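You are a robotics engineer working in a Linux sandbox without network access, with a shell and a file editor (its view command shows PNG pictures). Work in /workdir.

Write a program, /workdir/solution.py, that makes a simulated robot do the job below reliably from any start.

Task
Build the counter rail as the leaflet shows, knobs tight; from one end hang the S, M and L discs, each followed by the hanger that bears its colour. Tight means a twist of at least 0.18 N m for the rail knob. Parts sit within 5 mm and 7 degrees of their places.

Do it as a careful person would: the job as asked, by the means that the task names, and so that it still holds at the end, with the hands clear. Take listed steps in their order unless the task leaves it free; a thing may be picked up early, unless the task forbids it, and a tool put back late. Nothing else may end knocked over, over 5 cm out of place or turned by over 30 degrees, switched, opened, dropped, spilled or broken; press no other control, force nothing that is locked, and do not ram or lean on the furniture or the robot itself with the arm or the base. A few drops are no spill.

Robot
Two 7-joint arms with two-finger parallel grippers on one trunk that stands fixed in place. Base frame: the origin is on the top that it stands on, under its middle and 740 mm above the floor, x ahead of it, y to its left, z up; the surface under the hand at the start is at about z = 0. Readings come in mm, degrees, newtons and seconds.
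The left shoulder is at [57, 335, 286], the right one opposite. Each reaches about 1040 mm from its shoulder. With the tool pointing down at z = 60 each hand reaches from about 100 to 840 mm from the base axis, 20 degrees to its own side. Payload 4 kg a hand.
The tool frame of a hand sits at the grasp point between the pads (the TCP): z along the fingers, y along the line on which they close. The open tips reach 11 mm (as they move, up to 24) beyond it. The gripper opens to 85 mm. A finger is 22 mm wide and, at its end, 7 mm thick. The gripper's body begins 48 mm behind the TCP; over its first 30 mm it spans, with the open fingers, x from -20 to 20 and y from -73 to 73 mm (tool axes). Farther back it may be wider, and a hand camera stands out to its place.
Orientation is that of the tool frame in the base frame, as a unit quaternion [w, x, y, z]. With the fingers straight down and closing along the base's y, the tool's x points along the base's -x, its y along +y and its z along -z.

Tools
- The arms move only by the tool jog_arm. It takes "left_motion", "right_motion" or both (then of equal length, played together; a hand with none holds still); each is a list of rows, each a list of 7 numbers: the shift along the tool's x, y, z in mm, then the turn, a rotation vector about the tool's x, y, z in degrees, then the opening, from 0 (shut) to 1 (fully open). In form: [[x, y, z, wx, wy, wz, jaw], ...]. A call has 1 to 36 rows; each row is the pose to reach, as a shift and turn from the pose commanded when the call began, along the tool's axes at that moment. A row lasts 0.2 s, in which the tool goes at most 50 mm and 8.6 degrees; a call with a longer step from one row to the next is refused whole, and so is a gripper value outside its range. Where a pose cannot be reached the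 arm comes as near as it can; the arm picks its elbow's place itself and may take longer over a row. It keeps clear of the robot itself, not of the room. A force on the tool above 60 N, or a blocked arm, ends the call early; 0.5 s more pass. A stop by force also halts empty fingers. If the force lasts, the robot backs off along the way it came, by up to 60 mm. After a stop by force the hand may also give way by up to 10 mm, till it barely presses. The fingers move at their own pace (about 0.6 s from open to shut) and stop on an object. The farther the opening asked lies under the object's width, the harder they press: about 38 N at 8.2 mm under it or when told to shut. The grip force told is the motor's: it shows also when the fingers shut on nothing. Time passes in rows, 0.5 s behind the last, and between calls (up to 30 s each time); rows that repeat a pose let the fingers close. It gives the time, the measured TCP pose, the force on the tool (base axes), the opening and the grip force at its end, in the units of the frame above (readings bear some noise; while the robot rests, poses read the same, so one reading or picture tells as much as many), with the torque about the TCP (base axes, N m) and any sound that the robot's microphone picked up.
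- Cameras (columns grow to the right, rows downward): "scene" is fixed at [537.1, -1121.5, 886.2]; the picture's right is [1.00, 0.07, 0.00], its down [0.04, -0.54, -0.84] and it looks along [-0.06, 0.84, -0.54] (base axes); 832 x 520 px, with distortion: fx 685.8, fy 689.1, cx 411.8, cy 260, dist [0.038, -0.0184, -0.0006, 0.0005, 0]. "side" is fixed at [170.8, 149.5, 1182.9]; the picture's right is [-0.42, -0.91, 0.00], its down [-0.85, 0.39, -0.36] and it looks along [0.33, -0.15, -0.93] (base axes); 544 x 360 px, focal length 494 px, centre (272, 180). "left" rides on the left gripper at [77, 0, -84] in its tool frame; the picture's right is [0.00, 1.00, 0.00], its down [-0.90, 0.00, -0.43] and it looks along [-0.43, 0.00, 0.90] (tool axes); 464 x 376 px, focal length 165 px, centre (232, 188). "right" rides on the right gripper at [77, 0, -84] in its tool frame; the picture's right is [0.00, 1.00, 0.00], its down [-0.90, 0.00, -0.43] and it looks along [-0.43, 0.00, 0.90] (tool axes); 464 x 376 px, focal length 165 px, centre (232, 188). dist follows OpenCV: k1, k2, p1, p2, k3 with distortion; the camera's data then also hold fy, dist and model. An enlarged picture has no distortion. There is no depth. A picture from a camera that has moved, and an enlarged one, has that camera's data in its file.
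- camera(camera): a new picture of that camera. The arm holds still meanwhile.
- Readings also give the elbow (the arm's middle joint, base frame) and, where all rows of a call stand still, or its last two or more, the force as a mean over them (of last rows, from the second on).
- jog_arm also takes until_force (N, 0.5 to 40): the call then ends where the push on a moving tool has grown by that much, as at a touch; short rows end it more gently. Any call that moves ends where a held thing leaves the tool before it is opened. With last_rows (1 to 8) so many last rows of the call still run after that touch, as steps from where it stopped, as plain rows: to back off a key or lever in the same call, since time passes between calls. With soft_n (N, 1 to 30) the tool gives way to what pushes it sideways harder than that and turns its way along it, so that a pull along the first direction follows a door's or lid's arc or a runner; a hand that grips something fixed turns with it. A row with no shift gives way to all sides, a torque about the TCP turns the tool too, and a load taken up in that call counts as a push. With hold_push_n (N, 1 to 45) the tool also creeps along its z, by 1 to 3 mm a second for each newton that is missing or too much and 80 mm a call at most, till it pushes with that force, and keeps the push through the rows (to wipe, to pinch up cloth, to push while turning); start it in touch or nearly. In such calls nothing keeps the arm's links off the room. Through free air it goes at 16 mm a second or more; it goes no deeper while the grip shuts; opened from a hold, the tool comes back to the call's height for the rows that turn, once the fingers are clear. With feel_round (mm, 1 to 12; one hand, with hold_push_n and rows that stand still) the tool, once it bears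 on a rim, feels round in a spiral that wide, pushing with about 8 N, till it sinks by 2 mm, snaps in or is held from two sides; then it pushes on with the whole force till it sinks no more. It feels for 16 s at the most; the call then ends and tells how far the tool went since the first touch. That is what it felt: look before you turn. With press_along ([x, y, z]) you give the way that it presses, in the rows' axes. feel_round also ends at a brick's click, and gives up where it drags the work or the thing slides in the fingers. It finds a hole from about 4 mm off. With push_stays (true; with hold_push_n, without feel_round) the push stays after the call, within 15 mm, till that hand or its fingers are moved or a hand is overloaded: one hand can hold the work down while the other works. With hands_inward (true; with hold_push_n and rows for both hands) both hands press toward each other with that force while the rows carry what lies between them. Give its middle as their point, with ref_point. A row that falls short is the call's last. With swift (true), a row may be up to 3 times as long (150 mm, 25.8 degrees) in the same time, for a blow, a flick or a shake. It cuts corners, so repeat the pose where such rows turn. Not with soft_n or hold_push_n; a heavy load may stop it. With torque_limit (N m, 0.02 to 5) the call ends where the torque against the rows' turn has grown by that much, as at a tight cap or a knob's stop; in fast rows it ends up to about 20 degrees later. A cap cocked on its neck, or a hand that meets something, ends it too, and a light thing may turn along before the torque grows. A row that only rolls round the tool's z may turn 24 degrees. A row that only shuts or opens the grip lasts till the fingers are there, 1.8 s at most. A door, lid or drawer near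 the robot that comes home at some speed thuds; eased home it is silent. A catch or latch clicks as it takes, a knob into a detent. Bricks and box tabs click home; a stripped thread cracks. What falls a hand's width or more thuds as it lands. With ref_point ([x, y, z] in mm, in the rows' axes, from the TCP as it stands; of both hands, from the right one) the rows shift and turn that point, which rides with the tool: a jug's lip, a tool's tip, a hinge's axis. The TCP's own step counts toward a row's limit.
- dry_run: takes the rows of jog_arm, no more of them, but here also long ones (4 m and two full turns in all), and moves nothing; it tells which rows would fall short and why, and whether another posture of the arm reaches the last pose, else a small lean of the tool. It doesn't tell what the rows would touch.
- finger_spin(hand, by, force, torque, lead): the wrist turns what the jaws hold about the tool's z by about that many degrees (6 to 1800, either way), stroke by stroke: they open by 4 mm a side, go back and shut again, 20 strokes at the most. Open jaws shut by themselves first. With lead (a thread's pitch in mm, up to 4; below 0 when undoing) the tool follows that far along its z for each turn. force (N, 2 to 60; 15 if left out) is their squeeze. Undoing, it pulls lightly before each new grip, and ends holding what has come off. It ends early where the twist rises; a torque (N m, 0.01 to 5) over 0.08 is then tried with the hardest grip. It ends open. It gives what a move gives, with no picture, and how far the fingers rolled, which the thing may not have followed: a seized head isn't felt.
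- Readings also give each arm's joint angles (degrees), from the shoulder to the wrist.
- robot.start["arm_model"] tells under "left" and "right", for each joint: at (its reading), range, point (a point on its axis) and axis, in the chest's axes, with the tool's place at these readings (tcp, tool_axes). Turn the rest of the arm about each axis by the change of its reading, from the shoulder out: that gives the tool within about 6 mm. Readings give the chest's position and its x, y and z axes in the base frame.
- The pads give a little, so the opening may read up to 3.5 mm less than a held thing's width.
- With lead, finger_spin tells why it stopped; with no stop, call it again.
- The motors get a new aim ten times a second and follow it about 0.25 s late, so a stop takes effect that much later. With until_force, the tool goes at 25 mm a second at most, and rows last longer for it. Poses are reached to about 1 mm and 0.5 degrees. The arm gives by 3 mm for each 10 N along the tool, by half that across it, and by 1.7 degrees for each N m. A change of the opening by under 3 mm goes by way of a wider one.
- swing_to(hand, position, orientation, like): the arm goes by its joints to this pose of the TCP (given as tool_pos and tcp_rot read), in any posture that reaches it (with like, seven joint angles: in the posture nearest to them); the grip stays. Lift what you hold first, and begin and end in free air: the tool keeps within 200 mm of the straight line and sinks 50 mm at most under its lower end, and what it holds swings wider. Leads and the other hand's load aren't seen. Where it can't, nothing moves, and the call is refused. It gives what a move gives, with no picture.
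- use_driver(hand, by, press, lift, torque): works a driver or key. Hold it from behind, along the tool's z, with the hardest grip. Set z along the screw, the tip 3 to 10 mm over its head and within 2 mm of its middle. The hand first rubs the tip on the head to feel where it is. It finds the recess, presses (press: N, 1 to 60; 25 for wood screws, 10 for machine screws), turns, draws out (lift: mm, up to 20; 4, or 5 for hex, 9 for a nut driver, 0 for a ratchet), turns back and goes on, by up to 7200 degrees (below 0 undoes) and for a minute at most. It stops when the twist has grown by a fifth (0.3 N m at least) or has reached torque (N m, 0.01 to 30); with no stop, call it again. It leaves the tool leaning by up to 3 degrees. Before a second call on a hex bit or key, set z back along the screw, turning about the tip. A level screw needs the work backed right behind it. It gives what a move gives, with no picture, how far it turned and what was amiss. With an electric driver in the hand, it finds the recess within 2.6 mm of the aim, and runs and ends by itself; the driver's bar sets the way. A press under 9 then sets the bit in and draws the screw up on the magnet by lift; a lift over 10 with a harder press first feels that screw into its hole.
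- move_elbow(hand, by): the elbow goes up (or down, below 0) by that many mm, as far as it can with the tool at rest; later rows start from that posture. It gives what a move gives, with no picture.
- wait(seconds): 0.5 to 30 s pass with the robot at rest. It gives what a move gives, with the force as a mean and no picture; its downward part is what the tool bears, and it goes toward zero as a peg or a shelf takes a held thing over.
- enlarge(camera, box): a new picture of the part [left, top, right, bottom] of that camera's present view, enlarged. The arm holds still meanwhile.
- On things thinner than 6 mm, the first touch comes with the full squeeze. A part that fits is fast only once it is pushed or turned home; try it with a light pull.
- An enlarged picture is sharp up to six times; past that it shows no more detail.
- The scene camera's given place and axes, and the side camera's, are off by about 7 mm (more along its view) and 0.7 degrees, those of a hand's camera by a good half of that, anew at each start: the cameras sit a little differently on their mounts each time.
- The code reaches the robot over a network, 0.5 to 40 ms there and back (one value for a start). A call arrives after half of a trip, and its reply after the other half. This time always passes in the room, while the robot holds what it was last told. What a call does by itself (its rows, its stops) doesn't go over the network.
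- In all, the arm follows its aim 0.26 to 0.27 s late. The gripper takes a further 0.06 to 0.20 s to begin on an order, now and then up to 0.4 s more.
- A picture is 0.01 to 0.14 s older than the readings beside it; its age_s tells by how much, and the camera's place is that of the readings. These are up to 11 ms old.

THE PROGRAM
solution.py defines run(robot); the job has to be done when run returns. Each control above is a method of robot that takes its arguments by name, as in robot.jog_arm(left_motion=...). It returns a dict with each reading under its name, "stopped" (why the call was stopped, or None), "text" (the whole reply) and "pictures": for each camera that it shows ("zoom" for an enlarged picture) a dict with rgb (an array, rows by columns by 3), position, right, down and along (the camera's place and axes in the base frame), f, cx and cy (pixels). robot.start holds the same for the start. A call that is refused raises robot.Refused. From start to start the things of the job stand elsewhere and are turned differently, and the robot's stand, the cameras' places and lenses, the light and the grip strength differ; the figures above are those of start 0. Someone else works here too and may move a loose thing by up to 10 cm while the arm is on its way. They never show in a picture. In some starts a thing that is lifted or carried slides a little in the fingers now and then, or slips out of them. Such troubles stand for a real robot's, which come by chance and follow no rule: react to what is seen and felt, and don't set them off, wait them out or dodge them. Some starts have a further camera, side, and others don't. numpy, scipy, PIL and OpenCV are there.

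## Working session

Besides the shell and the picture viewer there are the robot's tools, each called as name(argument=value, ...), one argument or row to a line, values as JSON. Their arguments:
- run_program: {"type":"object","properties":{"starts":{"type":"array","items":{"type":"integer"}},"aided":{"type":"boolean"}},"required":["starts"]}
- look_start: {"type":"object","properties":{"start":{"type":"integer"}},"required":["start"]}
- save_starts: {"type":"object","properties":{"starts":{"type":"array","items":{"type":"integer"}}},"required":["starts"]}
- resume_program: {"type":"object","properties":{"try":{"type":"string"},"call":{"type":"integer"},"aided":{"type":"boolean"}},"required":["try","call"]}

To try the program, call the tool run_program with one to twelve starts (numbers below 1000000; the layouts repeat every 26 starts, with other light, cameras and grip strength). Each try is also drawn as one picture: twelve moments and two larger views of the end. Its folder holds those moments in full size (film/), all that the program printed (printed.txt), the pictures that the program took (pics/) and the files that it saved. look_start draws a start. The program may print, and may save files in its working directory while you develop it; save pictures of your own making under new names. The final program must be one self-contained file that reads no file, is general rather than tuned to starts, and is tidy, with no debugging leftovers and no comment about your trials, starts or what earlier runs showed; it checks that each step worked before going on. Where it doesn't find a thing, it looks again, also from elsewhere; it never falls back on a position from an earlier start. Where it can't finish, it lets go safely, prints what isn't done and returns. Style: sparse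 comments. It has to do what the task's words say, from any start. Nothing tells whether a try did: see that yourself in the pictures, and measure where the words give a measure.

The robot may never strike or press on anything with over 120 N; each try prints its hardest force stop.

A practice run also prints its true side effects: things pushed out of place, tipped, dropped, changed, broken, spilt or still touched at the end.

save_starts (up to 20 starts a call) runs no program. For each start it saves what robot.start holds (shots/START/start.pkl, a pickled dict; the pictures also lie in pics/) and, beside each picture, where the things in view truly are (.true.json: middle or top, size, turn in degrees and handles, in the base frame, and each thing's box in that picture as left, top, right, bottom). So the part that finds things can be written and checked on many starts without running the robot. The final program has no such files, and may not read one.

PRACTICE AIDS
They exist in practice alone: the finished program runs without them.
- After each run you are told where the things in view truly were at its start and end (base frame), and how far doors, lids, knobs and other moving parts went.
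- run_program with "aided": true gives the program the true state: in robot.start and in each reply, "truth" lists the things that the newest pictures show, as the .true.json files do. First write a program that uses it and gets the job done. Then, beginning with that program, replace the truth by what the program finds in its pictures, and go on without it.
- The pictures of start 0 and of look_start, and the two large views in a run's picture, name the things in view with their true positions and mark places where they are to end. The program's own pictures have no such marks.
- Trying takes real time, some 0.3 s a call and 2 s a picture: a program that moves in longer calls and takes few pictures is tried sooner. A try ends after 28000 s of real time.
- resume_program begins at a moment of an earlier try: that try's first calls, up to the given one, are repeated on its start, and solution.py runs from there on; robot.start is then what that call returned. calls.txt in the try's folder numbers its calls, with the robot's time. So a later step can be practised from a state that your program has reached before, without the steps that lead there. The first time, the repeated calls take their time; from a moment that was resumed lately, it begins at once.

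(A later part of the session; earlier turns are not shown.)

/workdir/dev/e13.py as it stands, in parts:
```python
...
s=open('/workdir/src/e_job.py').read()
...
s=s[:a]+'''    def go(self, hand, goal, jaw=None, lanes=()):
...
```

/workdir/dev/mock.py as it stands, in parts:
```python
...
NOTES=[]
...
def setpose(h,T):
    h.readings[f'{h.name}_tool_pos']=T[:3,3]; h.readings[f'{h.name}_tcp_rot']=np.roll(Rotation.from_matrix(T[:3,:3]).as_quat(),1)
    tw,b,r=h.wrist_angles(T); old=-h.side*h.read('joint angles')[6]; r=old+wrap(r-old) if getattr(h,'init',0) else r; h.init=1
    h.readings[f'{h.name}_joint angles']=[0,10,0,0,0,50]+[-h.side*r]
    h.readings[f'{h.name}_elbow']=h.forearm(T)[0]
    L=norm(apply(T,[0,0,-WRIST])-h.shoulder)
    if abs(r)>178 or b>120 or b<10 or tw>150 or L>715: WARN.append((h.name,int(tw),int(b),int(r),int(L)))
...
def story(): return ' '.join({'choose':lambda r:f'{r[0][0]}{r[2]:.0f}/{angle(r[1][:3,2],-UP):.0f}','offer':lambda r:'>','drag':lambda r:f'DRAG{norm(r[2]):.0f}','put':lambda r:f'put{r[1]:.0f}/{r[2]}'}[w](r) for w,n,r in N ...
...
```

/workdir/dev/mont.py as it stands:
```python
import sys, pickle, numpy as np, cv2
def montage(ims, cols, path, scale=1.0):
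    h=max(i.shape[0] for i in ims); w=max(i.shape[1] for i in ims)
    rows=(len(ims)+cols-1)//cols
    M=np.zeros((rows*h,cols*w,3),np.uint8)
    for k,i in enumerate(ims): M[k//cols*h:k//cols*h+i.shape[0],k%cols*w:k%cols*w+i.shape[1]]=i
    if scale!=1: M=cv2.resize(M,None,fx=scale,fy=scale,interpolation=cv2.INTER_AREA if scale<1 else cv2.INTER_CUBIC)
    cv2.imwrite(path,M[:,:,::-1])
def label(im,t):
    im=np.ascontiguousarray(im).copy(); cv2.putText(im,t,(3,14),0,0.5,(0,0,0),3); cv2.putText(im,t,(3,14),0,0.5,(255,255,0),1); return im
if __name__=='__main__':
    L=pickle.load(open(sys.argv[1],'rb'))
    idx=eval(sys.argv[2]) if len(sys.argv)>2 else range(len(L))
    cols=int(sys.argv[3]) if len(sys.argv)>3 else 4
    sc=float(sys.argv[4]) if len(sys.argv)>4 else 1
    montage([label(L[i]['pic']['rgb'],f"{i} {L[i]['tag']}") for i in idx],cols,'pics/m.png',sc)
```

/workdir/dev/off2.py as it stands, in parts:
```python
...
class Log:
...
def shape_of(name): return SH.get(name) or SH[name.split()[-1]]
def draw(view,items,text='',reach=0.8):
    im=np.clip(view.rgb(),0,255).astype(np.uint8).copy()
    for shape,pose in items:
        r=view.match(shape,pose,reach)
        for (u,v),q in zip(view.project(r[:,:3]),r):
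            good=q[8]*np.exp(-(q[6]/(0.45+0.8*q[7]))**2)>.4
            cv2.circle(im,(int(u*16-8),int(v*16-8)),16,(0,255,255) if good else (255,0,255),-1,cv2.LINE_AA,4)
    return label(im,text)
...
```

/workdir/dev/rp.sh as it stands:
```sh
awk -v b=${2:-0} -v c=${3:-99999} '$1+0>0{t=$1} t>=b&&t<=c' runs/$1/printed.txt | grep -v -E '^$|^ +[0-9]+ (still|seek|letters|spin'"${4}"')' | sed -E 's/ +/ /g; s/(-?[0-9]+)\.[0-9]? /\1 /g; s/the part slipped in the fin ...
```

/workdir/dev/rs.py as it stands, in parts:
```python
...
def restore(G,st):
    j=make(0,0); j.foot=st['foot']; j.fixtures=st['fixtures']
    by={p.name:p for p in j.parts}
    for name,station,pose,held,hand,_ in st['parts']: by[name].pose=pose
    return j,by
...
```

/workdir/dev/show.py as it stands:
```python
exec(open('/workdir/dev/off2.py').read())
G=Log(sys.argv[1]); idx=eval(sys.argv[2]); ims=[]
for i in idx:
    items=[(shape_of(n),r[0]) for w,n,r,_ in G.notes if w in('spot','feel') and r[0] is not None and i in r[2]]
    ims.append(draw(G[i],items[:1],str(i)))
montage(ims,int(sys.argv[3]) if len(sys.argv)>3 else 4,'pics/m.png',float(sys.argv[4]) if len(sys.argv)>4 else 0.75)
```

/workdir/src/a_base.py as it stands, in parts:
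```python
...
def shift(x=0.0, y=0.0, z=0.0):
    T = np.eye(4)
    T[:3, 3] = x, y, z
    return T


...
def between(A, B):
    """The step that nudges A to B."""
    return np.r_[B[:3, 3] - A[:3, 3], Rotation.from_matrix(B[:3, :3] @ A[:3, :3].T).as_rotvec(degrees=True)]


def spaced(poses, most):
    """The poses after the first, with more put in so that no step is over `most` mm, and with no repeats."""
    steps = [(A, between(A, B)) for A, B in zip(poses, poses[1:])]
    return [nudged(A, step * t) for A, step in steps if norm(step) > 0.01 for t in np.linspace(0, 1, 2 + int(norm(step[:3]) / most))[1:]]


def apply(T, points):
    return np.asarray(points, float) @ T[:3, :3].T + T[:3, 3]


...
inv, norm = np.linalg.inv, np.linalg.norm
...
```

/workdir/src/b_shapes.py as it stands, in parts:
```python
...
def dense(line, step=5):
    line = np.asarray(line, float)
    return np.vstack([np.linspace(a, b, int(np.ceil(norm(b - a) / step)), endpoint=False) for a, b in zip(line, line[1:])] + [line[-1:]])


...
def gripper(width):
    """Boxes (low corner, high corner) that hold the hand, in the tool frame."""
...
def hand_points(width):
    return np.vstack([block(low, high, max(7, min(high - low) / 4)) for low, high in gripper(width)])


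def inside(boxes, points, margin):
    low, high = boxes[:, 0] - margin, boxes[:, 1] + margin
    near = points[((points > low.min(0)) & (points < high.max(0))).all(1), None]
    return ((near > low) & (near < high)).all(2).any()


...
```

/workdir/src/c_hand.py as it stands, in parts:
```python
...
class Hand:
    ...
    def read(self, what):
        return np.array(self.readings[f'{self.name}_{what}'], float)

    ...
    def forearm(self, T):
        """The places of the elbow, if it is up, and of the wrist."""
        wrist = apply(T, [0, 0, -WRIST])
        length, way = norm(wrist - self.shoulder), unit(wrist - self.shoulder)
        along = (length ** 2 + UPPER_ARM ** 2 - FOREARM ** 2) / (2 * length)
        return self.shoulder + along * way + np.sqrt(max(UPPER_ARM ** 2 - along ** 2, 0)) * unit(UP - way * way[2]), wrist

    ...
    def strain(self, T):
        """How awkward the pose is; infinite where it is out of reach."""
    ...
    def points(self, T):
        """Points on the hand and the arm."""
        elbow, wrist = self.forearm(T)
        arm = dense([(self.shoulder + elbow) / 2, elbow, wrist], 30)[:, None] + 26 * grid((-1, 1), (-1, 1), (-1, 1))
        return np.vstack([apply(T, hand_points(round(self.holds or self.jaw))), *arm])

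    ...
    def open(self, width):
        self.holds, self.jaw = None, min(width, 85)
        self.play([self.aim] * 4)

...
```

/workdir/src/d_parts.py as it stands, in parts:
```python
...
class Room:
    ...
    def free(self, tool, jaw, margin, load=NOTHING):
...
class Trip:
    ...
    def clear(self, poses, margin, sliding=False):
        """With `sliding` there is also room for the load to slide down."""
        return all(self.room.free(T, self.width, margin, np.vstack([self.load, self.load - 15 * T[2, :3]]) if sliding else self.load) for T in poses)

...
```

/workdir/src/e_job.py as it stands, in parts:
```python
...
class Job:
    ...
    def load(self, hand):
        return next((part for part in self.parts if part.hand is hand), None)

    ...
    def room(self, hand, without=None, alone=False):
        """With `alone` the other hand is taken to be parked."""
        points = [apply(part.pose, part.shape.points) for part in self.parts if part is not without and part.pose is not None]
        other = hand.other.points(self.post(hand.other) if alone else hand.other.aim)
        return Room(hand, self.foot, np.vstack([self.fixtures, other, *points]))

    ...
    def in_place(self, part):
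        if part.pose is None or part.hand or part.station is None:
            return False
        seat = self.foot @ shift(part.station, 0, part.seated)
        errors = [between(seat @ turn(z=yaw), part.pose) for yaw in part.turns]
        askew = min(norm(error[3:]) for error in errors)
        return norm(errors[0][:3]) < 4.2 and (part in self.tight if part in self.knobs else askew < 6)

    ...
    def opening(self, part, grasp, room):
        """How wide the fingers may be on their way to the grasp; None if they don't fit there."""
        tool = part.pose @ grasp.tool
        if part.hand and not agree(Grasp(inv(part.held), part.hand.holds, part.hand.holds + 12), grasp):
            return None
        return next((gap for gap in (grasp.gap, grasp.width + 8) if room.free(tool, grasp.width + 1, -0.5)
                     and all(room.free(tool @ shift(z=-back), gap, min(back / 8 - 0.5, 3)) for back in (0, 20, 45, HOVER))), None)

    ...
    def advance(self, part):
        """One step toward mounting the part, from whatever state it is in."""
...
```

```bash
cd /workdir; cat dev/rs.py dev/mock.py dev/prof.py; awk '$0 ~ /t ?=? ?8[6-8][0-9]/' runs/037_start106/calls.txt | head -5 | cut -c1-200; head -3 runs/037_start106/calls.txt | cut -c1-300
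```

```text
exec(open('/workdir/dev/mock.py').read().split("if __name__")[0].replace("Job.inspect=inspect",""))
def restore(G,st):
    j=make(0,0); j.foot=st['foot']; j.fixtures=st['fixtures']
    by={p.name:p for p in j.parts}
    for name,station,pose,held,hand,_ in st['parts']: by[name].pose=pose
    return j,by
def first(G):
    end=[n for w,_,_,n in G.notes if w=='seek'][0]
    idx=[i for i in range(end) if G.log[i]['pic']['f']<170 and G.log[i]['hand'] and G.log[i]['t']>5]
    S=Survey([G[k] for i in idx for k in(i,i+1)],G.F,INKS); S.erase(FOOT,G.F)
    for name,_,pose,*_ in G.states[0]['parts']:
        if pose is not None: S.erase(shape_of(name),pose)
    S.views=None; return S
def resurveys(G):
    i=[n for w,_,_,n in G.notes if w=='seek'][-1]; out=[]
    while i<len(G.log)-23:
        if G.log[i]['hand']=='right' and all(G.log[i+2*k]['pic']['f']<170 for k in range(12)): out.append(i); i+=24
        else: i+=1
    return out
if __name__=='__main__':
  for run in sys.argv[1:]:
    G=Log(run); B=first(G); seen=set()
    for n in resurveys(G):
        st=[s for s in G.states if s['t']<=G.log[n]['t']][-1]; j,by=restore(G,st)
        lost=j.lost()
        if not lost or (lost[0].name,run) in seen: continue
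        seen.add((lost[0].name,run)); p=lost[0]; t=time.time()
        S=Survey([G[k] for k in range(n,n+24)],G.F,INKS); S.discount(B); S.erase(FOOT,G.F)
        for q in j.parts:
            if q.pose is not None: S.erase(q.shape,q.pose)
        key={'yellow hanger':'small','green hanger':'medium','red hanger':'large'}.get(p.name, p.name.split()[0] if 'disc' in p.name else p.name.split()[-1])
        tr={tuple(np.round(np.array(x['centre'])/9)):x for e in G.log[n:n+24] for x in e['truth'] if key in x['name'] and ('disc' in x['name'])==('disc' in p.name)}
        tr=[x for x in tr.values() if not any(q.pose is not None and type(q) is type(p) and norm((apply(q.pose,(q.shape.points.min(0)+q.shape.points.max(0))/2)-x['centre']))<12 for q in j.parts)]
        g=sorted(j.guesses(S,p,p.stowed)+j.guesses(S,p),key=lambda g:-g[0])
        mid=(p.shape.points.min(0)+p.shape.points.max(0))/2
        print(run[4:],n,p.name,[(apply(inv(G.F),x['centre']).round().tolist(),x['tilt']) for x in tr[:1]],'|',' '.join(f"{1000*m:.0f}/{s:.2f}/{norm(apply(T,mid)-tr[0]['centre']) if tr else -1:.0f}" for m,s,T in g[:4]),f'{time.time()-t:.0f}s',flush=True)
exec(open('/workdir/dev/off2.py').read())
import random
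NOTES=[]
def note(w,p,*r): NOTES.append((w,p.name if p else None,r))
class Rob:
    class Refused(Exception): pass
    def __init__(s):
        s.start={'chest position':[0,0,286],'t':0,'pictures':{n:{'rgb':np.ones((376,464,3))} for n in('left','right')}}
        for n,y in(('left',500),('right',-200)): s.start.update({f'{n}_tool_pos':[420,y,340],f'{n}_tcp_rot':[0,0,1,0],f'{n}_joint angles':[0]*7,f'{n}_gripper_width':85,f'{n}_force':[0,0,0]})
WARN=[]
def setpose(h,T):
    h.readings[f'{h.name}_tool_pos']=T[:3,3]; h.readings[f'{h.name}_tcp_rot']=np.roll(Rotation.from_matrix(T[:3,:3]).as_quat(),1)
    tw,b,r=h.wrist_angles(T); old=-h.side*h.read('joint angles')[6]; r=old+wrap(r-old) if getattr(h,'init',0) else r; h.init=1
    h.readings[f'{h.name}_joint angles']=[0,10,0,0,0,50]+[-h.side*r]
    h.readings[f'{h.name}_elbow']=h.forearm(T)[0]
    L=norm(apply(T,[0,0,-WRIST])-h.shoulder)
    if abs(r)>178 or b>120 or b<10 or tw>150 or L>715: WARN.append((h.name,int(tw),int(b),int(r),int(L)))
def play(h,poses,**o):
    for T in poses: setpose(h,T); h.aim=T; h.readings['t']+=.2
    if h.jaw: h.readings[f'{h.name}_gripper_width']=h.jaw
    return False
def grip(h,w): h.jaw=0.; h.holds=w; h.readings[f'{h.name}_gripper_width']=w
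Hand.play=play; Hand.grip=grip; Hand.swing=lambda h,g,like=None: play(h,[g])
Job.spot=lambda s,p,*a,**k:0
def feel(s,p): p.pose=p.hand.pose()@p.held
Job.feel=feel; Job.tighten=lambda s,k:s.tight.add(k)
def lower(s,p,seat): s.left.move(seat@inv(p.held))
Job.lower=lower
def inspect(s,p,T): p.pose=T if p not in s.knobs or NOTES[-1][0]=='drag' else placed(np.eye(4),T[:3,3]) if angle(T[:3,2],UP)<28 else placed(aligned(UP,unit(T[:3,2]*[1,1,0])),[*T[:2,3],25])
Job.inspect=inspect
_go=Job.go
def go(s,h,g,jaw=None,lanes=()):
    n=len(WARN); a=h.aim; _go(s,h,g,jaw,lanes)
    if len(WARN)>n: WARN[n:]=[(w,'from',between(down(0),a).round().tolist(),'to',between(down(0),g).round().tolist()) for w in WARN[n:]]
Job.go=go
_rel=Job.release
def release(s,p,room=14):
    h=p.hand; lo=apply(h.aim@p.held,p.shape.points)[:,2].min()
    if lo<BOARD: h.move(shift(z=BOARD-lo)@h.aim)
    _rel(s,p,room)
Job.release=release
def make(near,upto):
    j=Job(Rob()); F=j.foot=(shift(452.6,-.2) if near else shift(487.8,35.1))@turn(z=45)
    for d,x in zip(j.discs,NOTCHES[::2]): d.station=x
    j.hangers=[Hanger(d.colour,s,x) for d,s,x in zip(j.discs,(107,122,137),NOTCHES[1::2])]
    for p,xy in zip(j.parts,[(280,80),(370,80),(0,-130),(280,-125),(370,-125),(385,-20),(275,-20),(330,-20),(-334,-20),(-389,-20),(-279,-20)]): p.pose=F@shift(*xy,p.stowed)
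    j.fixtures=np.vstack([apply(F,np.vstack([FOOT_BLOCK,LEAFLET]))]+[apply(p.pose,p.holder) for p in j.parts])
    for p in j.parts[:upto]:
        p.pose=F@shift(p.station,0,p.seated)
        if p in j.knobs: j.tight.add(p)
    for h,T in((j.left,LEFT_STANDS[-1]),(j.right,POSTS['right'])): h.aim=h.drawn_in(F@T); setpose(h,h.aim)
    return j
def rest(j,p,rng):
    room=j.room(j.left,p,True)
    while 1:
        R={Upright:lambda:turn(y=90)@turn(z=90*rng.randrange(4)),Bar:lambda:turn(x=rng.choice([90,180,270])),Knob:lambda:turn(x=rng.choice([90,120,153,180])),
           Disc:lambda:turn(y=rng.choice([90,-90])),Hanger:lambda:turn(y=rng.choice([90,-90]))}[type(p)]()
        yaw=rng.uniform(0,360) if p is not j.bar else rng.gauss(0,6)
        T=j.foot@shift(rng.uniform(-400,400) if p in j.hangers else rng.uniform(-260,420),rng.uniform(-190,130))@turn(z=yaw)@R
        P=apply(T,p.shape.points); T[2,3]+=(room.ground(P)-P[:,2]).max(); P=apply(T,p.shape.points); L=apply(inv(j.foot),P)
        g=room.ground(P)
        if not room.near(P,1.5) and L[:,1].max()<140 and L[:,1].min()>-215 and (g==g.max()).mean()>.5: return T
def drive(j,p):
    for _ in range(9):
        if j.in_place(p): return 'ok'
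        if p.pose is None:
            T=[r[0] for w,n,r in NOTES if w=='put'][-1]; p.pose=placed(np.eye(4),T[:3,3]) if angle(T[:3,2],UP)<28 else placed(aligned(UP,unit(T[:3,2]*[1,1,0])),[*T[:2,3],25])
        try: j.advance(p)
        except (Trouble,DeadEnd) as t: return str(t)
    return 'loop'
def story(): return ' '.join({'choose':lambda r:f'{r[0][0]}{r[2]:.0f}/{angle(r[1][:3,2],-UP):.0f}','offer':lambda r:'>','drag':lambda r:f'DRAG{norm(r[2]):.0f}','put':lambda r:f'put{r[1]:.0f}/{r[2]}'}[w](r) for w,n,r in NOTES if w in('choose','offer','put','drag'))
if __name__=='__main__':
    if sys.argv[1]=='nom':
        for near in(0,1):
            j=make(near,0)
            for p in j.parts:
                NOTES.clear(); WARN.clear(); t=time.time(); t0=j.readings['t']; r=drive(j,p); print(near,p.name,r,story(),f'{time.time()-t:.1f}s',int(j.readings['t']-t0),WARN[:1])
    else:
        for k in eval(sys.argv[1]):
            for seed in range(int(sys.argv[2]),int(sys.argv[3])):
                rng=random.Random(seed*20+k); j=make(seed%3==0,k); p=j.parts[k]; p.pose=T=rest(j,p,rng)
                NOTES.clear(); WARN.clear(); t=time.time(); r=drive(j,p)
                print(k,seed,p.name,j and apply(inv(j.foot),apply(T,p.shape.points.mean(0))).round(),r,story(),f'{time.time()-t:.0f}s',WARN[len(WARN)//2:][:1] or '')
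import sys; sys.argv=sys.argv[:1]+['x']
src=open('/workdir/dev/mock.py').read(); exec(src[:src.index("if __name__")])
_f=Trip.follow
def f(s,poses):
    p=J.load(s.hand)
    if p and len(poses)>8:
        P=np.array([(inv(J.foot)@T@p.held)[:3,3] for T in poses]).round().astype(int); print('  ',p.name,len(poses),' '.join(f'{x},{y},{z}' for x,y,z in P[::max(len(P)//14,1)]), P[-1])
    _f(s,poses)
Trip.follow=f
for near in (0,1):
    J=make(near,0); print('post',J.left.strain(J.post(J.left)),np.round(J.left.wrist_angles(J.post(J.left))))
    for p in J.parts: drive(J,p)
1 1.3 s jog_arm
2 2.2 s jog_arm
3 8.4 s jog_arm
```

```bash
cd /workdir; export OMP_NUM_THREADS=1 OPENBLAS_NUM_THREADS=1; python dev/show.py 037_start103 "range(71,75)"; sh dev/rp.sh 037_start103 0 200
```

```text
 70 choose first upright left [280 80 184 -128 126 -0 ] 16 0.00
 127 spot first upright [280 79 189 -0 0 -89.1] 0.71
 131 spot first upright [280 80 189 0 0 -89.2] 0.79
 136 feel first upright [280 80 230 0 0 -89 ] 0.71
first upright: slip
 146 feel first upright [-191 26 225 75 75 -64.6] 0.65
 155 elbow left [-18 99 -102 98 30 46 65.] [5 51 -24 99 -67 75 144.]
 163 feel first upright [-148 -0 247 102 -0 -147.5] 0.59
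 171 SHORT left [-190 3 284 -1 -56 -0.] [7 83 -39 79 -64 99 144.]
first upright: stopped in row 16 (left hand): the arm was blocked (upper arm on something outside); the comman
 172 feel first upright [-159 3 257 -68 1 162.5] 0.69
first upright: there is no free place
 177 feel first upright [-160 3 257 -68 0 162.6] 0.73
first upright: there is no free place
 179 feel first upright [-161 3 257 -69 0 162.5] 0.75
first upright: there is no free place
 182 feel first upright [-161 3 257 -69 -0 162.5] 0.71
first upright: there is no free place
 184 feel first upright [-161 3 257 -69 -1 162.6] 0.72
first upright: there is no free place
 186 feel first upright [-161 3 257 -69 -2 162.7] 0.73
first upright: there is no free place
 189 feel first upright [-161 3 257 -69 -2 162.8] 0.80
first upright: there is no free place
GAVE UP first upright steps
Stopped, as steps.
Stopped, as there is no free place.
Not done: first upright, second upright, bar, first knob, second knob, yellow disc, green disc, red disc, yell
RSS 296 CPU 76
END 188 ['first upright', 'second upright', 'bar', 'first knob', 'second knob', 'yellow disc', 'green disc', '
```

View /workdir/pics/m.png

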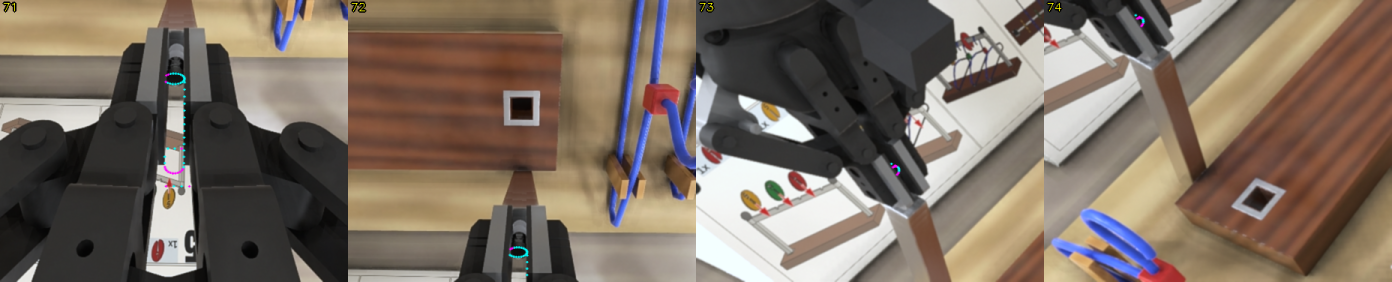

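```bash
cd /workdir; export OMP_NUM_THREADS=1 OPENBLAS_NUM_THREADS=1; cat > dev/rep2.py <<'E'
# replay one advance() from a logged state on the mock, printing paths and clearances
import sys; ARGS=sys.argv[1:]; sys.argv=sys.argv[:1]+['x']
exec(open('/workdir/dev/rs.py').read().split("if __name__")[0])
def load_state(run,t):
    G=Log(run); st=min(G.states,key=lambda s:abs(s['t']-t)); j,by=restore(G,st)
    j.tight={by[n] for n in st['tight']}
    for h,d in zip(j.hands,st['hands']):
        h.aim,h.jaw,h.holds=d['aim'],d['jaw'],d['holds']; h.init=0; setpose(h,h.aim); h.readings[f'{h.name}_gripper_width']=h.holds or h.jaw
    for name,station,pose,held,hand,_ in st['parts']:
        by[name].held=held; by[name].hand=hand and getattr(j,hand); by[name].station=station
        if hand: by[name].grasp=min(by[name].grasps+by[name].spare,key=lambda g:norm(between(g.tool,inv(held))))
        if pose is not None and pose[2,3]<-500: by[name].pose=pose
    return G,j,by,st
_p=Hand.play
def pl(h,poses,**o):
    p=J.load(h); room=J.room(h,p)
    if len(poses)>1 and norm(poses[0]-poses[-1])>1e-6:
        L=[room.tree.query(apply(T@p.held,p.shape.points))[0].min() if p else 99 for T in spaced([h.aim]+poses,5)]
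        A=[room.tree.query(dense([h.shoulder,*h.forearm(T)],20))[0].min() for T in poses]
        H=[room.tree.query(apply(T,hand_points(round(h.holds or h.jaw))))[0].min() for T in poses]
        P=np.array([(inv(J.foot)@T)[:3,3] for T in poses]).round().astype(int)
        print('  ',h.name,len(poses),' '.join(f'{x},{y},{z}' for x,y,z in P[::max(len(P)//4,1)]),P[-1],'load %.0f hand %.0f arm %.0f'%(min(L or [99]),min(H),min(A)),o)
    return _p(h,poses,**o)
Hand.play=pl
if __name__=='__main__':
    G,J,by,st=load_state(ARGS[0],float(ARGS[1])); p=by[ARGS[2]]; print(st['t'])
    for _ in range(int(ARGS[3]) if len(ARGS)>3 else 1):
        NOTES.clear()
        try: J.advance(p)
        except (Trouble,DeadEnd) as e: print('TROUBLE',e)
        print(story())
        if J.in_place(p): break
E
python dev/rep2.py 037_start106 832 'yellow hanger'; python dev/rep2.py 037_start104 1415 'green hanger';  python dev/rep2.py 037_start102 975 'yellow hanger'
```

```text
Traceback (most recent call last):
  File "/workdir/dev/rep2.py", line 3, in <module>
    exec(open('/workdir/dev/rs.py').read().split("if __name__")[0])
    ~~~~^^^^^^^^^^^^^^^^^^^^^^^^^^^^^^^^^^^^^^^^^^^^^^^^^^^^^^^^^^^
  File "<string>", line 1
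    exec(open('/workdir/dev/mock.py').read().split("
                                                   ^
SyntaxError: unterminated string literal (detected at line 1)
Traceback (most recent call last):
  File "/workdir/dev/rep2.py", line 3, in <module>
    exec(open('/workdir/dev/rs.py').read().split("if __name__")[0])
    ~~~~^^^^^^^^^^^^^^^^^^^^^^^^^^^^^^^^^^^^^^^^^^^^^^^^^^^^^^^^^^^
  File "<string>", line 1
    exec(open('/workdir/dev/mock.py').read().split("
                                                   ^
SyntaxError: unterminated string literal (detected at line 1)
Traceback (most recent call last):
  File "/workdir/dev/rep2.py", line 3, in <module>
    exec(open('/workdir/dev/rs.py').read().split("if __name__")[0])
    ~~~~^^^^^^^^^^^^^^^^^^^^^^^^^^^^^^^^^^^^^^^^^^^^^^^^^^^^^^^^^^^
  File "<string>", line 1
    exec(open('/workdir/dev/mock.py').read().split("
                                                   ^
SyntaxError: unterminated string literal (detected at line 1)
```

```bash
cd /workdir; export OMP_NUM_THREADS=1 OPENBLAS_NUM_THREADS=1; sed -i '3s/.*/exec(open("\/workdir\/dev\/rs.py").read().rsplit("if __name__",1)[0])/' dev/rep2.py
python dev/rep2.py 037_start106 832 'yellow hanger'; python dev/rep2.py 037_start104 1415 'green hanger';  python dev/rep2.py 037_start102 975 'yellow hanger'
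```

```text
832.4
   left 7 -290,124,138 -290,124,173 -290,124,209 -290,124,244 -290,124,279 -290,124,315 -290,124,350 [-290  124  350] load 99 hand 54 arm 205 {}
   left 21 -264,131,350 -131,170,350 2,208,350 134,246,350 267,285,350 [267 285 350] load 99 hand 54 arm 224 {}
   left 2 293,292,350 320,300,350 [320 300 350] load 99 hand 56 arm 237 {}
   right 20 -320,-312,400 -225,-266,400 -101,-171,400 -105,-2,400 [-185   69  400] load 99 hand 130 arm 219 {}
   right 4 -189,68,367 -195,65,335 -201,63,302 -206,61,270 [-206   61  270] load 99 hand 25 arm 219 {}
   right 4 -211,59,237 -216,57,205 -221,55,172 -226,53,140 [-226   53  140] load 99 hand 6 arm 196 {'until_force': 10}
   right 3 -210,72,107 -189,94,107 -167,115,107 [-167  115  107] load 99 hand 9 arm 137 {'until_force': 10}
   right 15 -167,113,103 -165,109,90 -163,104,77 -160,99,64 -158,94,51 [-157   91   42] load 99 hand 2 arm 99 {'until_force': 8}
   right 14 -157,91,47 -157,91,62 -157,91,77 -157,91,92 -157,91,107 [-157   91  112] load 1 hand 4 arm 102 {'until_force': 12}
   right 6 -157,91,135 -157,91,158 -157,91,181 -157,91,204 -157,91,226 -157,91,249 [-157   91  249] load 0 hand 22 arm 172 {'until_force': 10}
   right 21 -157,91,272 -122,61,282 -87,30,282 -53,0,282 -25,-25,301 [-25 -25 301] load 22 hand 16 arm 219 {}
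   right 2 -25,-25,321 -25,-25,340 [-25 -25 340] load 43 hand 54 arm 219 {}
   left 18 304,289,364 241,245,364 178,202,364 115,158,364 52,114,364 [ 36 103 364] load 99 hand 53 arm 202 {}
   left 15 34,99,363 29,87,359 23,74,356 18,62,352 12,50,348 [  9  42 346] load 99 hand 11 arm 162 {'until_force': 8}
   right 6 -31,-25,350 -37,-26,360 -42,-26,370 -48,-26,380 -54,-26,390 -60,-27,400 [-60 -27 400] load 99 hand 4 arm 219 {}
   right 21 -69,-40,400 -102,-113,400 -137,-201,400 -213,-268,400 -287,-290,400 [-287 -290  400] load 99 hand 57 arm 219 {}
   right 4 -298,-302,400 -308,-315,400 -319,-327,400 -330,-340,400 [-330 -340  400] load 99 hand 276 arm 219 {}
r14/22 > l6/75
1414.7
   right 21 -316,-314,430 -194,-274,430 -113,-176,430 -131,-62,430 -105,69,430 [-105   69  430] load 99 hand 156 arm 273 {}
   right 8 -83,96,398 -68,99,335 -53,103,271 -37,106,208 [-30 107 176] load 99 hand 22 arm 226 {}
   right 2 -22,109,144 -14,110,112 [-14 110 112] load 99 hand 15 arm 170 {'until_force': 10}
   right 14 -15,109,108 -19,106,94 -23,103,79 -26,100,65 -30,97,51 [-31  96  46] load 99 hand 4 arm 136 {'until_force': 8}
   right 3 -31,96,50 -31,96,55 -31,96,59 [-31  96  59] load 3 hand 5 arm 138 {'until_force': 12}
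   right 8 -31,96,83 -31,96,130 -31,96,178 -31,96,225 [-31  96 249] load 0 hand 8 arm 158 {'until_force': 10}
   right 19 -31,89,249 -29,58,279 -28,28,289 -26,-2,289 -25,-25,306 [-25 -25 340] load 18 hand 22 arm 273 {}
   left 21 311,292,351 264,255,351 233,210,351 207,163,351 126,142,351 [126 142 351] load 99 hand 51 arm 237 {}
   left 7 116,135,351 107,127,351 98,120,351 88,112,351 79,105,351 70,97,351 61,90,351 [ 61  90 351] load 99 hand 53 arm 152 {}
   left 14 58,86,350 49,74,347 41,62,344 32,50,342 24,38,339 [ 21  33 338] load 99 hand 11 arm 126 {'until_force': 8}
   right 6 -30,-27,350 -35,-30,360 -41,-33,370 -46,-35,380 -51,-38,390 -57,-40,400 [-57 -40 400] load 99 hand 6 arm 273 {}
   right 21 -67,-51,400 -117,-107,400 -163,-167,400 -195,-250,400 -269,-273,400 [-269 -273  400] load 99 hand 58 arm 273 {}
   right 6 -279,-285,400 -290,-296,400 -300,-307,400 -310,-318,400 -320,-329,400 -330,-340,400 [-330 -340  400] load 99 hand 246 arm 273 {}
r14/18 > l6/79
975.4
   left 2 -205,-58,321 -205,-58,350 [-205  -58  350] load 99 hand 64 arm 192 {}
   left 21 -183,-43,350 -73,31,350 36,106,350 145,181,350 254,255,350 [254 255 350] load 99 hand 55 arm 198 {}
   left 3 276,270,350 298,285,350 320,300,350 [320 300 350] load 99 hand 54 arm 236 {}
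   right 21 -321,-332,400 -279,-290,400 -236,-249,400 -194,-206,400 -151,-164,400 [-151 -164  400] load 99 hand 195 arm 219 {}
   right 6 -143,-156,400 -134,-148,400 -126,-139,400 -117,-131,400 -109,-122,400 -100,-114,400 [-100 -114  400] load 99 hand 162 arm 219 {}
   right 7 -100,-114,368 -100,-114,336 -100,-114,304 -100,-114,272 -100,-114,240 -100,-114,208 -100,-114,176 [-100 -114  176] load 99 hand 58 arm 219 {}
   right 14 -98,-112,172 -91,-106,160 -85,-100,148 -78,-94,136 -71,-88,124 [-69 -86 120] load 99 hand 8 arm 219 {'until_force': 8}
   right 3 -69,-86,125 -69,-86,129 -69,-86,133 [-69 -86 133] load 2 hand 41 arm 219 {'until_force': 12}
   right 8 -69,-86,154 -69,-86,195 -69,-86,237 -69,-86,278 [-69 -86 299] load 1 hand 37 arm 219 {'until_force': 10}
   right 2 -69,-86,319 -69,-86,340 [-69 -86 340] load 32 hand 90 arm 219 {}
   right 7 -63,-77,340 -56,-69,340 -50,-60,340 -44,-51,340 -38,-42,340 -31,-34,340 -25,-25,340 [-25 -25 340] load 56 hand 76 arm 219 {}
   left 21 308,292,356 246,252,388 184,212,419 123,172,450 61,132,481 [ 61 132 481] load 99 hand 66 arm 232 {}
   left 7 49,124,488 36,116,494 24,108,500 12,100,506 -1,92,513 -13,84,519 -25,76,525 [-25  76 525] load 99 hand 46 arm 234 {}
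   left 15 -25,75,521 -23,72,507 -21,68,494 -20,65,480 -18,61,467 [-17  59 458] load 99 hand 11 arm 236 {'until_force': 8}
   right 6 -34,-29,346 -42,-34,353 -51,-38,359 -60,-43,366 -68,-47,372 -77,-51,378 [-77 -51 378] load 99 hand 6 arm 219 {}
   right 21 -85,-60,400 -123,-104,400 -161,-148,400 -200,-191,400 -236,-238,400 [-236 -238  400] load 99 hand 75 arm 219 {}
   right 12 -243,-248,400 -269,-270,400 -292,-296,400 -315,-323,400 [-330 -340  400] load 99 hand 259 arm 219 {}
r6/37 > l6/16
```

```bash
cd /workdir; export OMP_NUM_THREADS=1 OPENBLAS_NUM_THREADS=1; cat > /tmp/q.py <<'E'
import sys; sys.argv=['x','x']
exec(open('/workdir/dev/rep2.py').read().rsplit("if __name__",1)[0])
G,J,by,st=load_state('037_start102',975); p=by['yellow hanger']; room=J.room(J.left,alone=True)
for g in p.grasps:
    tool=p.pose@g.tool; print(G.loc(tool),J.left.strain(tool),J.opening(p,g,room),[room.free(tool@shift(z=-b),14,min(b/8-.5,3)) for b in (0,20,45,70)],room.free(tool,7,-.5))
    for q in J.parts:
        P=apply(inv(tool),apply(q.pose,q.shape.points))
        for w in (7,14):
            if inside(gripper(w),P,-.5):
                B=gripper(w); m=((P[:,None]>B[:,0]+.5)&(P[:,None]<B[:,1]-.5)).all(2); print('   ',q.name,w,np.nonzero(m.any(0))[0],P[m.any(1)][:3].round(1).tolist())
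t=time.time(); L=apply(inv(p.grasps[0].tool),p.shape.points[::2])
for _ in range(200): room.free(shift(z=200)@tool,6,3,L)
print((time.time()-t)/200,len(room.points),len(L))
E
python /tmp/q.py
```

```text
[ -80.9   30.5  205.4  119.3 -101.8   33. ] 17.69766238339431 None [False, True, True, True] True
    yellow disc 14 [2] [[-3.3, 41.6, -15.4], [0.2, 41.9, -17.6], [1.9, 42.0, -18.5]]
[-80.9  30.5 205.4 100.1 117.3 -27.4] 43.00013264847398 None [False, True, True, True] True
    yellow disc 14 [6] [[3.3, -41.6, -15.4], [-0.2, -41.9, -17.6], [-1.9, -42.0, -18.5]]
[ -80.7   29.4  206.   123.7 -105.6   26.2] 5.5957012035633955 None [False, True, True, True] True
    yellow disc 14 [2] [[-6.4, 41.6, -14.8], [-3.2, 41.9, -17.4], [-1.6, 42.0, -18.5]]
[-80.7  29.4 206.  104.1 122.  -21.8] 45.464011722521704 None [False, True, True, True] True
    yellow disc 14 [6] [[6.4, -41.6, -14.8], [3.2, -41.9, -17.4], [1.6, -42.0, -18.5]]
[-81.1  31.5 204.7 114.7 -97.9  39.4] inf None [False, True, True, True] True
    yellow disc 14 [2] [[-0.1, 41.6, -15.6], [3.6, 41.9, -17.3], [5.5, 42.0, -18.0]]
[-81.1  31.5 204.7  96.  112.4 -32.7] inf None [False, True, True, True] True
    yellow disc 14 [6] [[0.1, -41.6, -15.6], [-3.6, -41.9, -17.3], [-5.5, -42.0, -18.0]]
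0.0008087038993835449 14482 766
```

```bash
cd /workdir; export OMP_NUM_THREADS=1 OPENBLAS_NUM_THREADS=1; for s in 100 101 104; do grep -E "(spot|feel|inspect).* disc" runs/037_start$s/printed.txt | awk -v s=$s '{for(i=1;i<=NF;i++) if($i=="pics" && $(i-1)<0.42) print s,$0}' | sed -E 's/ +/ /g' | head -8; done
```

```text
100 473 spot yellow disc [162. -1.4 208.7 0.2 -0.3 -3.1] 0.39 pics 182-182
100 699 spot red disc [-58.4 54.8 310. 7.2 -2.7 -45.5] 0.34 pics 240-241
100 717 feel red disc [-51.7 61.9 306.5 23.8 -9.7 -46.3] 0.36 pics 242-243 0.70 4.30
100 722 feel red disc [-99.7 14. 333.9 -13.2 5.3 -45.4] 0.35 pics 244-245 1.00 4.30
100 733 spot red disc [-99.6 13.6 335.2 -13.1 5.5 -45. ] 0.36 pics 246-247
100 737 spot red disc [-99.9 13.9 335.3 -13.1 5.3 -45.2] 0.33 pics 248-249
100 764 spot red disc [ 0.5 -7.5 330.2 -55.1 -8.2 -54.1] 0.29 pics 256-257
100 781 feel red disc [ -1.7 -11. 327.5 -62.1 -4.2 -55.9] 0.26 pics 258-259 -0.10 3.90
101 466 spot yellow disc [290.5 -10.2 46. -0.5 -18.9 -0.3] 0.25 pics 180-181
101 548 spot yellow disc [290.2 -10.4 46.1 -0.2 -19. -0.6] 0.25 pics 210-211
101 561 spot green disc [ 271.6 -19.9 48. -1.3 -0.1 -178.8] 0.26 pics 214-214
101 658 inspect green disc [275.2 -19.9 47.6 -0.6 -0.3 0.1] 0.34 pics 239-242
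101 760 inspect green disc [274.9 -19.4 47.5 6.5 -0.2 -0. ] 0.37 pics 270-273
101 906 spot red disc [235.3 25.6 32.9 -47.5 97.4 86.7] 0.39 pics 310-311
101 911 spot red disc [235.7 25.6 32.7 -47.5 97.4 86.7] 0.19 pics 312-312
104 580 spot yellow disc [224.5 -3.6 37.5 -2.7 -43.5 0.6] 0.40 pics 213-214
104 585 spot yellow disc [224.2 -3. 37.5 -2.7 -43.5 0.6] 0.19 pics 215-215
104 684 spot yellow disc [224.5 -3.8 37.4 -2.8 -43.5 0.6] 0.40 pics 244-245
104 689 spot yellow disc [223.9 -3.1 37.6 -2.8 -43.4 0.5] 0.17 pics 246-246
```

```bash
cd /workdir; export OMP_NUM_THREADS=1 OPENBLAS_NUM_THREADS=1; cat > dev/show2.py <<'E'
exec(open('/workdir/dev/off2.py').read())
ims=[]
for a in sys.argv[1:]:
    run,idx=a.split(':'); G=Log(run)
    for i in eval('['+idx+']'):
        items=[(shape_of(n),r[0]) for w,n,r,_ in G.notes if w in('spot','feel','inspect') and r[0] is not None and i in r[2]]
        ims.append(draw(G[i],items[:1],run[-3:]+' '+str(i)))
montage(ims,4,'pics/m.png',0.75)
E
python dev/show2.py 037_start100:182,240,241,258 037_start101:180,181,214,312 037_start104:213,214,215,246
```

```text
(no output)
```

View /workdir/pics/m.png

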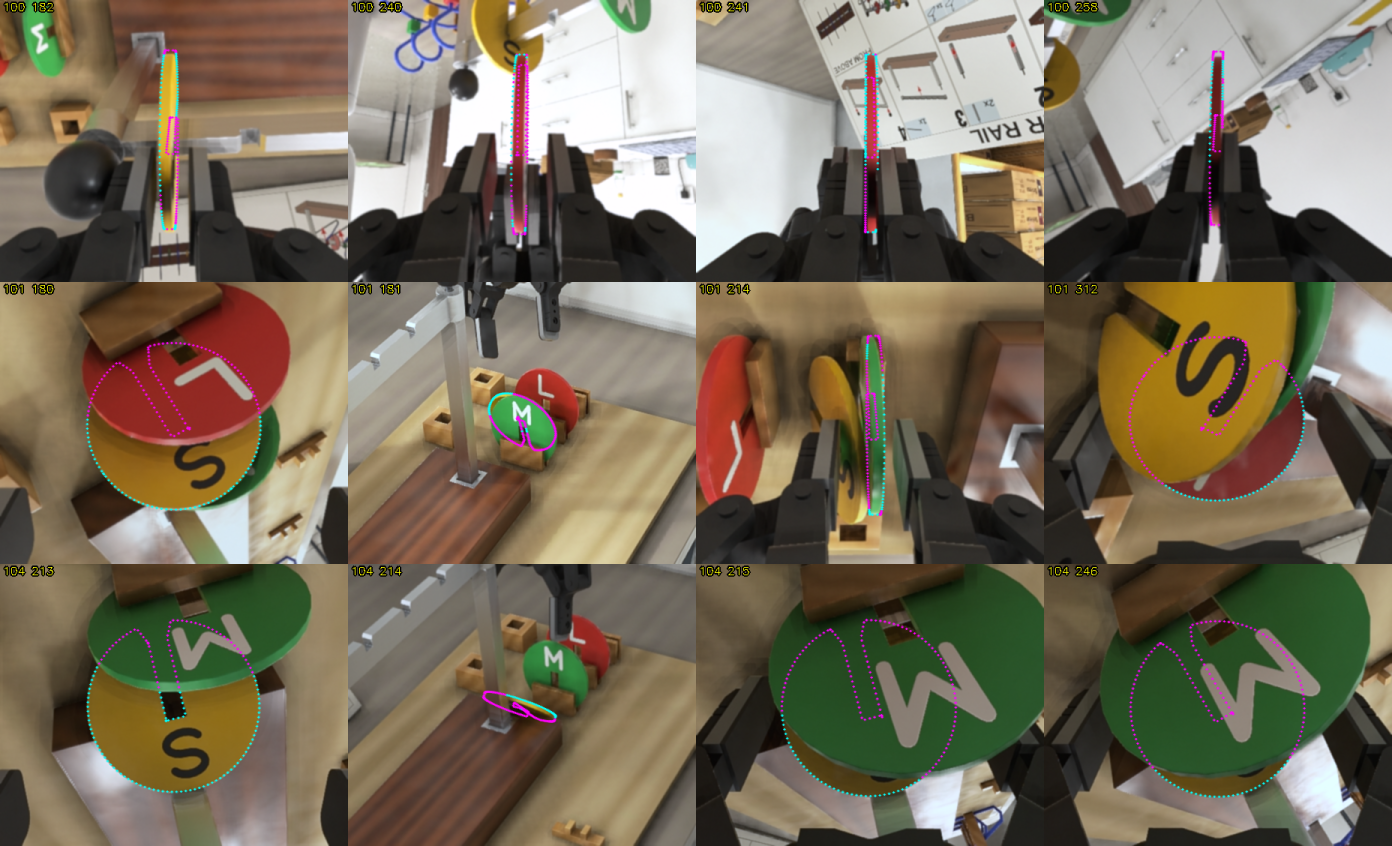

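```bash
cd /workdir; export OMP_NUM_THREADS=1 OPENBLAS_NUM_THREADS=1; ls runs/037_start105/film | tr '\n' ' '; python - <<'E'
import pickle,numpy as np,glob
np.set_printoptions(suppress=True,precision=0,linewidth=200)
for r in sorted(glob.glob('runs/03[4-7]_start*/log.pkl')):
    d=pickle.load(open(r,'rb'))
    if d['foot'] is None: continue
    F=np.linalg.inv(d['foot']); seen={}
    for e in d['log']:
        for t in e['truth'] or []:
            if 'leaflet' in t['name'] or 'foot' in t['name']: seen.setdefault(t['name'],[]).append(t)
    print(r[5:18],[(n,(F@[*v[0]['centre'],1])[:3],v[0]['size'],v[0]['yaw'],v[0]['tilt'],round(max(np.linalg.norm(np.subtract(x['centre'],v[0]['centre'])) for x in v))) for n,v in seen.items() if 'leaf' in n],[round(max(np.linalg.norm(np.subtract(x['centre'],v[0]['centre'])) for x in v)) for n,v in seen.items() if 'foot' in n])
E
```

```text
00_0s.png 01_44s.png 02_142s.png 03_208s.png 04_287s.png 05_445s.png 06_614s.png 07_950s.png 08_1114s.png 09_1304s.png 10_1604s.png 11_1843s.png 034_start24/l [('rail leaflet', array([  5., 259., 133.]), [420.0, 193.0, 265.0], 46.0, 0, 0)] [0]
034_start29/l [('rail leaflet', array([ -4., 294., 133.]), [420.0, 193.0, 265.0], 34.0, 0, 0)] [0]
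034_start30/l [('rail leaflet', array([-33., 299., 133.]), [420.0, 193.0, 265.0], 36.0, 0, 0)] [0]
034_start33/l [('rail leaflet', array([-95., 301., 133.]), [420.0, 193.0, 265.0], 40.0, 0, 0)] [0]
034_start34/l [('rail leaflet', array([-18., 285., 133.]), [420.0, 193.0, 265.0], 39.0, 0, 0)] [0]
034_start35/l [('rail leaflet', array([ 17., 282., 133.]), [420.0, 193.0, 265.0], 45.0, 0, 0)] [0]
034_start36/l [('rail leaflet', array([-24., 289., 133.]), [420.0, 193.0, 265.0], 49.0, 0, 0)] [0]
034_start37/l [('rail leaflet', array([ 58., 289., 133.]), [420.0, 193.0, 265.0], 41.0, 0, 0)] [0]
034_start38/l [('rail leaflet', array([ 53., 290., 133.]), [420.0, 193.0, 265.0], 37.0, 0, 0)] [0]
034_start46/l [('rail leaflet', array([ 63., 300., 133.]), [420.0, 193.0, 265.0], 51.0, 0, 0)] [0]
035_start10/l [('rail leaflet', array([-24., 289., 133.]), [420.0, 193.0, 265.0], 49.0, 0, 0)] [0]
035_start29/l [('rail leaflet', array([ -4., 294., 133.]), [420.0, 193.0, 265.0], 34.0, 0, 0)] [0]
035_start3/lo [('rail leaflet', array([ -4., 294., 133.]), [420.0, 193.0, 265.0], 34.0, 0, 0)] [0]
035_start36/l [('rail leaflet', array([-24., 289., 133.]), [420.0, 193.0, 265.0], 49.0, 0, 0)] [0]
035_start4/lo [('rail leaflet', array([-33., 299., 133.]), [420.0, 193.0, 265.0], 36.0, 0, 0)] [0]
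035_start5/lo [('rail leaflet', array([-17., 284., 133.]), [420.0, 193.0, 265.0], 44.0, 0, 0)] [0]
035_start6/lo [('rail leaflet', array([-88., 297., 133.]), [420.0, 193.0, 265.0], 44.0, 0, 0)] [0]
035_start7/lo [('rail leaflet', array([-95., 301., 133.]), [420.0, 193.0, 265.0], 40.0, 0, 0)] [0]
035_start8/lo [('rail leaflet', array([-17., 286., 133.]), [420.0, 193.0, 265.0], 39.0, 0, 1)] [0]
035_start9/lo [('rail leaflet', array([ 16., 283., 133.]), [420.0, 193.0, 265.0], 45.0, 0, 0)] [0]
036_start10/l [('rail leaflet', array([-23., 289., 133.]), [420.0, 193.0, 265.0], 49.0, 0, 255)] [163]
036_start29/l [('rail leaflet', array([ -4., 294., 133.]), [420.0, 193.0, 265.0], 34.0, 0, 6)] [0]
036_start3/lo [('rail leaflet', array([ -4., 294., 133.]), [420.0, 193.0, 265.0], 34.0, 0, 76)] [0]
036_start36/l [('rail leaflet', array([-24., 289., 133.]), [420.0, 193.0, 265.0], 49.0, 0, 1)] [26]
036_start4/lo [('rail leaflet', array([-33., 299., 133.]), [420.0, 193.0, 265.0], 36.0, 0, 1)] [15]
036_start5/lo [('rail leaflet', array([-17., 284., 133.]), [420.0, 193.0, 265.0], 44.0, 0, 1)] [0]
036_start6/lo [('rail leaflet', array([-88., 297., 133.]), [420.0, 193.0, 265.0], 44.0, 0, 0)] [0]
036_start7/lo [('rail leaflet', array([-95., 301., 133.]), [420.0, 193.0, 265.0], 40.0, 0, 15)] [2]
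036_start8/lo [('rail leaflet', array([-17., 286., 133.]), [420.0, 193.0, 265.0], 39.0, 0, 0)] [0]
036_start9/lo [('rail leaflet', array([ 17., 283., 133.]), [420.0, 193.0, 265.0], 45.0, 0, 0)] [19]
037_start100/ [('rail leaflet', array([ 37., 283., 133.]), [420.0, 193.0, 265.0], 51.0, 0, 0)] [9]
037_start101/ [('rail leaflet', array([-35., 292., 133.]), [420.0, 193.0, 265.0], 45.0, 0, 0)] [0]
037_start102/ [('rail leaflet', array([  4., 259., 133.]), [420.0, 193.0, 265.0], 46.0, 0, 21)] [52]
037_start103/ [('rail leaflet', array([-10., 293., 133.]), [420.0, 193.0, 265.0], 44.0, 0, 5)] [0]
037_start104/ [('rail leaflet', array([-21., 267., 133.]), [420.0, 193.0, 265.0], 48.0, 0, 9)] [0]
037_start105/ [('rail leaflet', array([ -0., 281., 133.]), [420.0, 193.0, 265.0], 43.0, 0, 59)] [0]
037_start106/ [('rail leaflet', array([-33., 285., 133.]), [420.0, 193.0, 265.0], 43.0, 0, 1)] [14]
037_start107/ [('rail leaflet', array([ -4., 294., 132.]), [420.0, 193.0, 265.0], 34.0, 0, 0)] [0]
```

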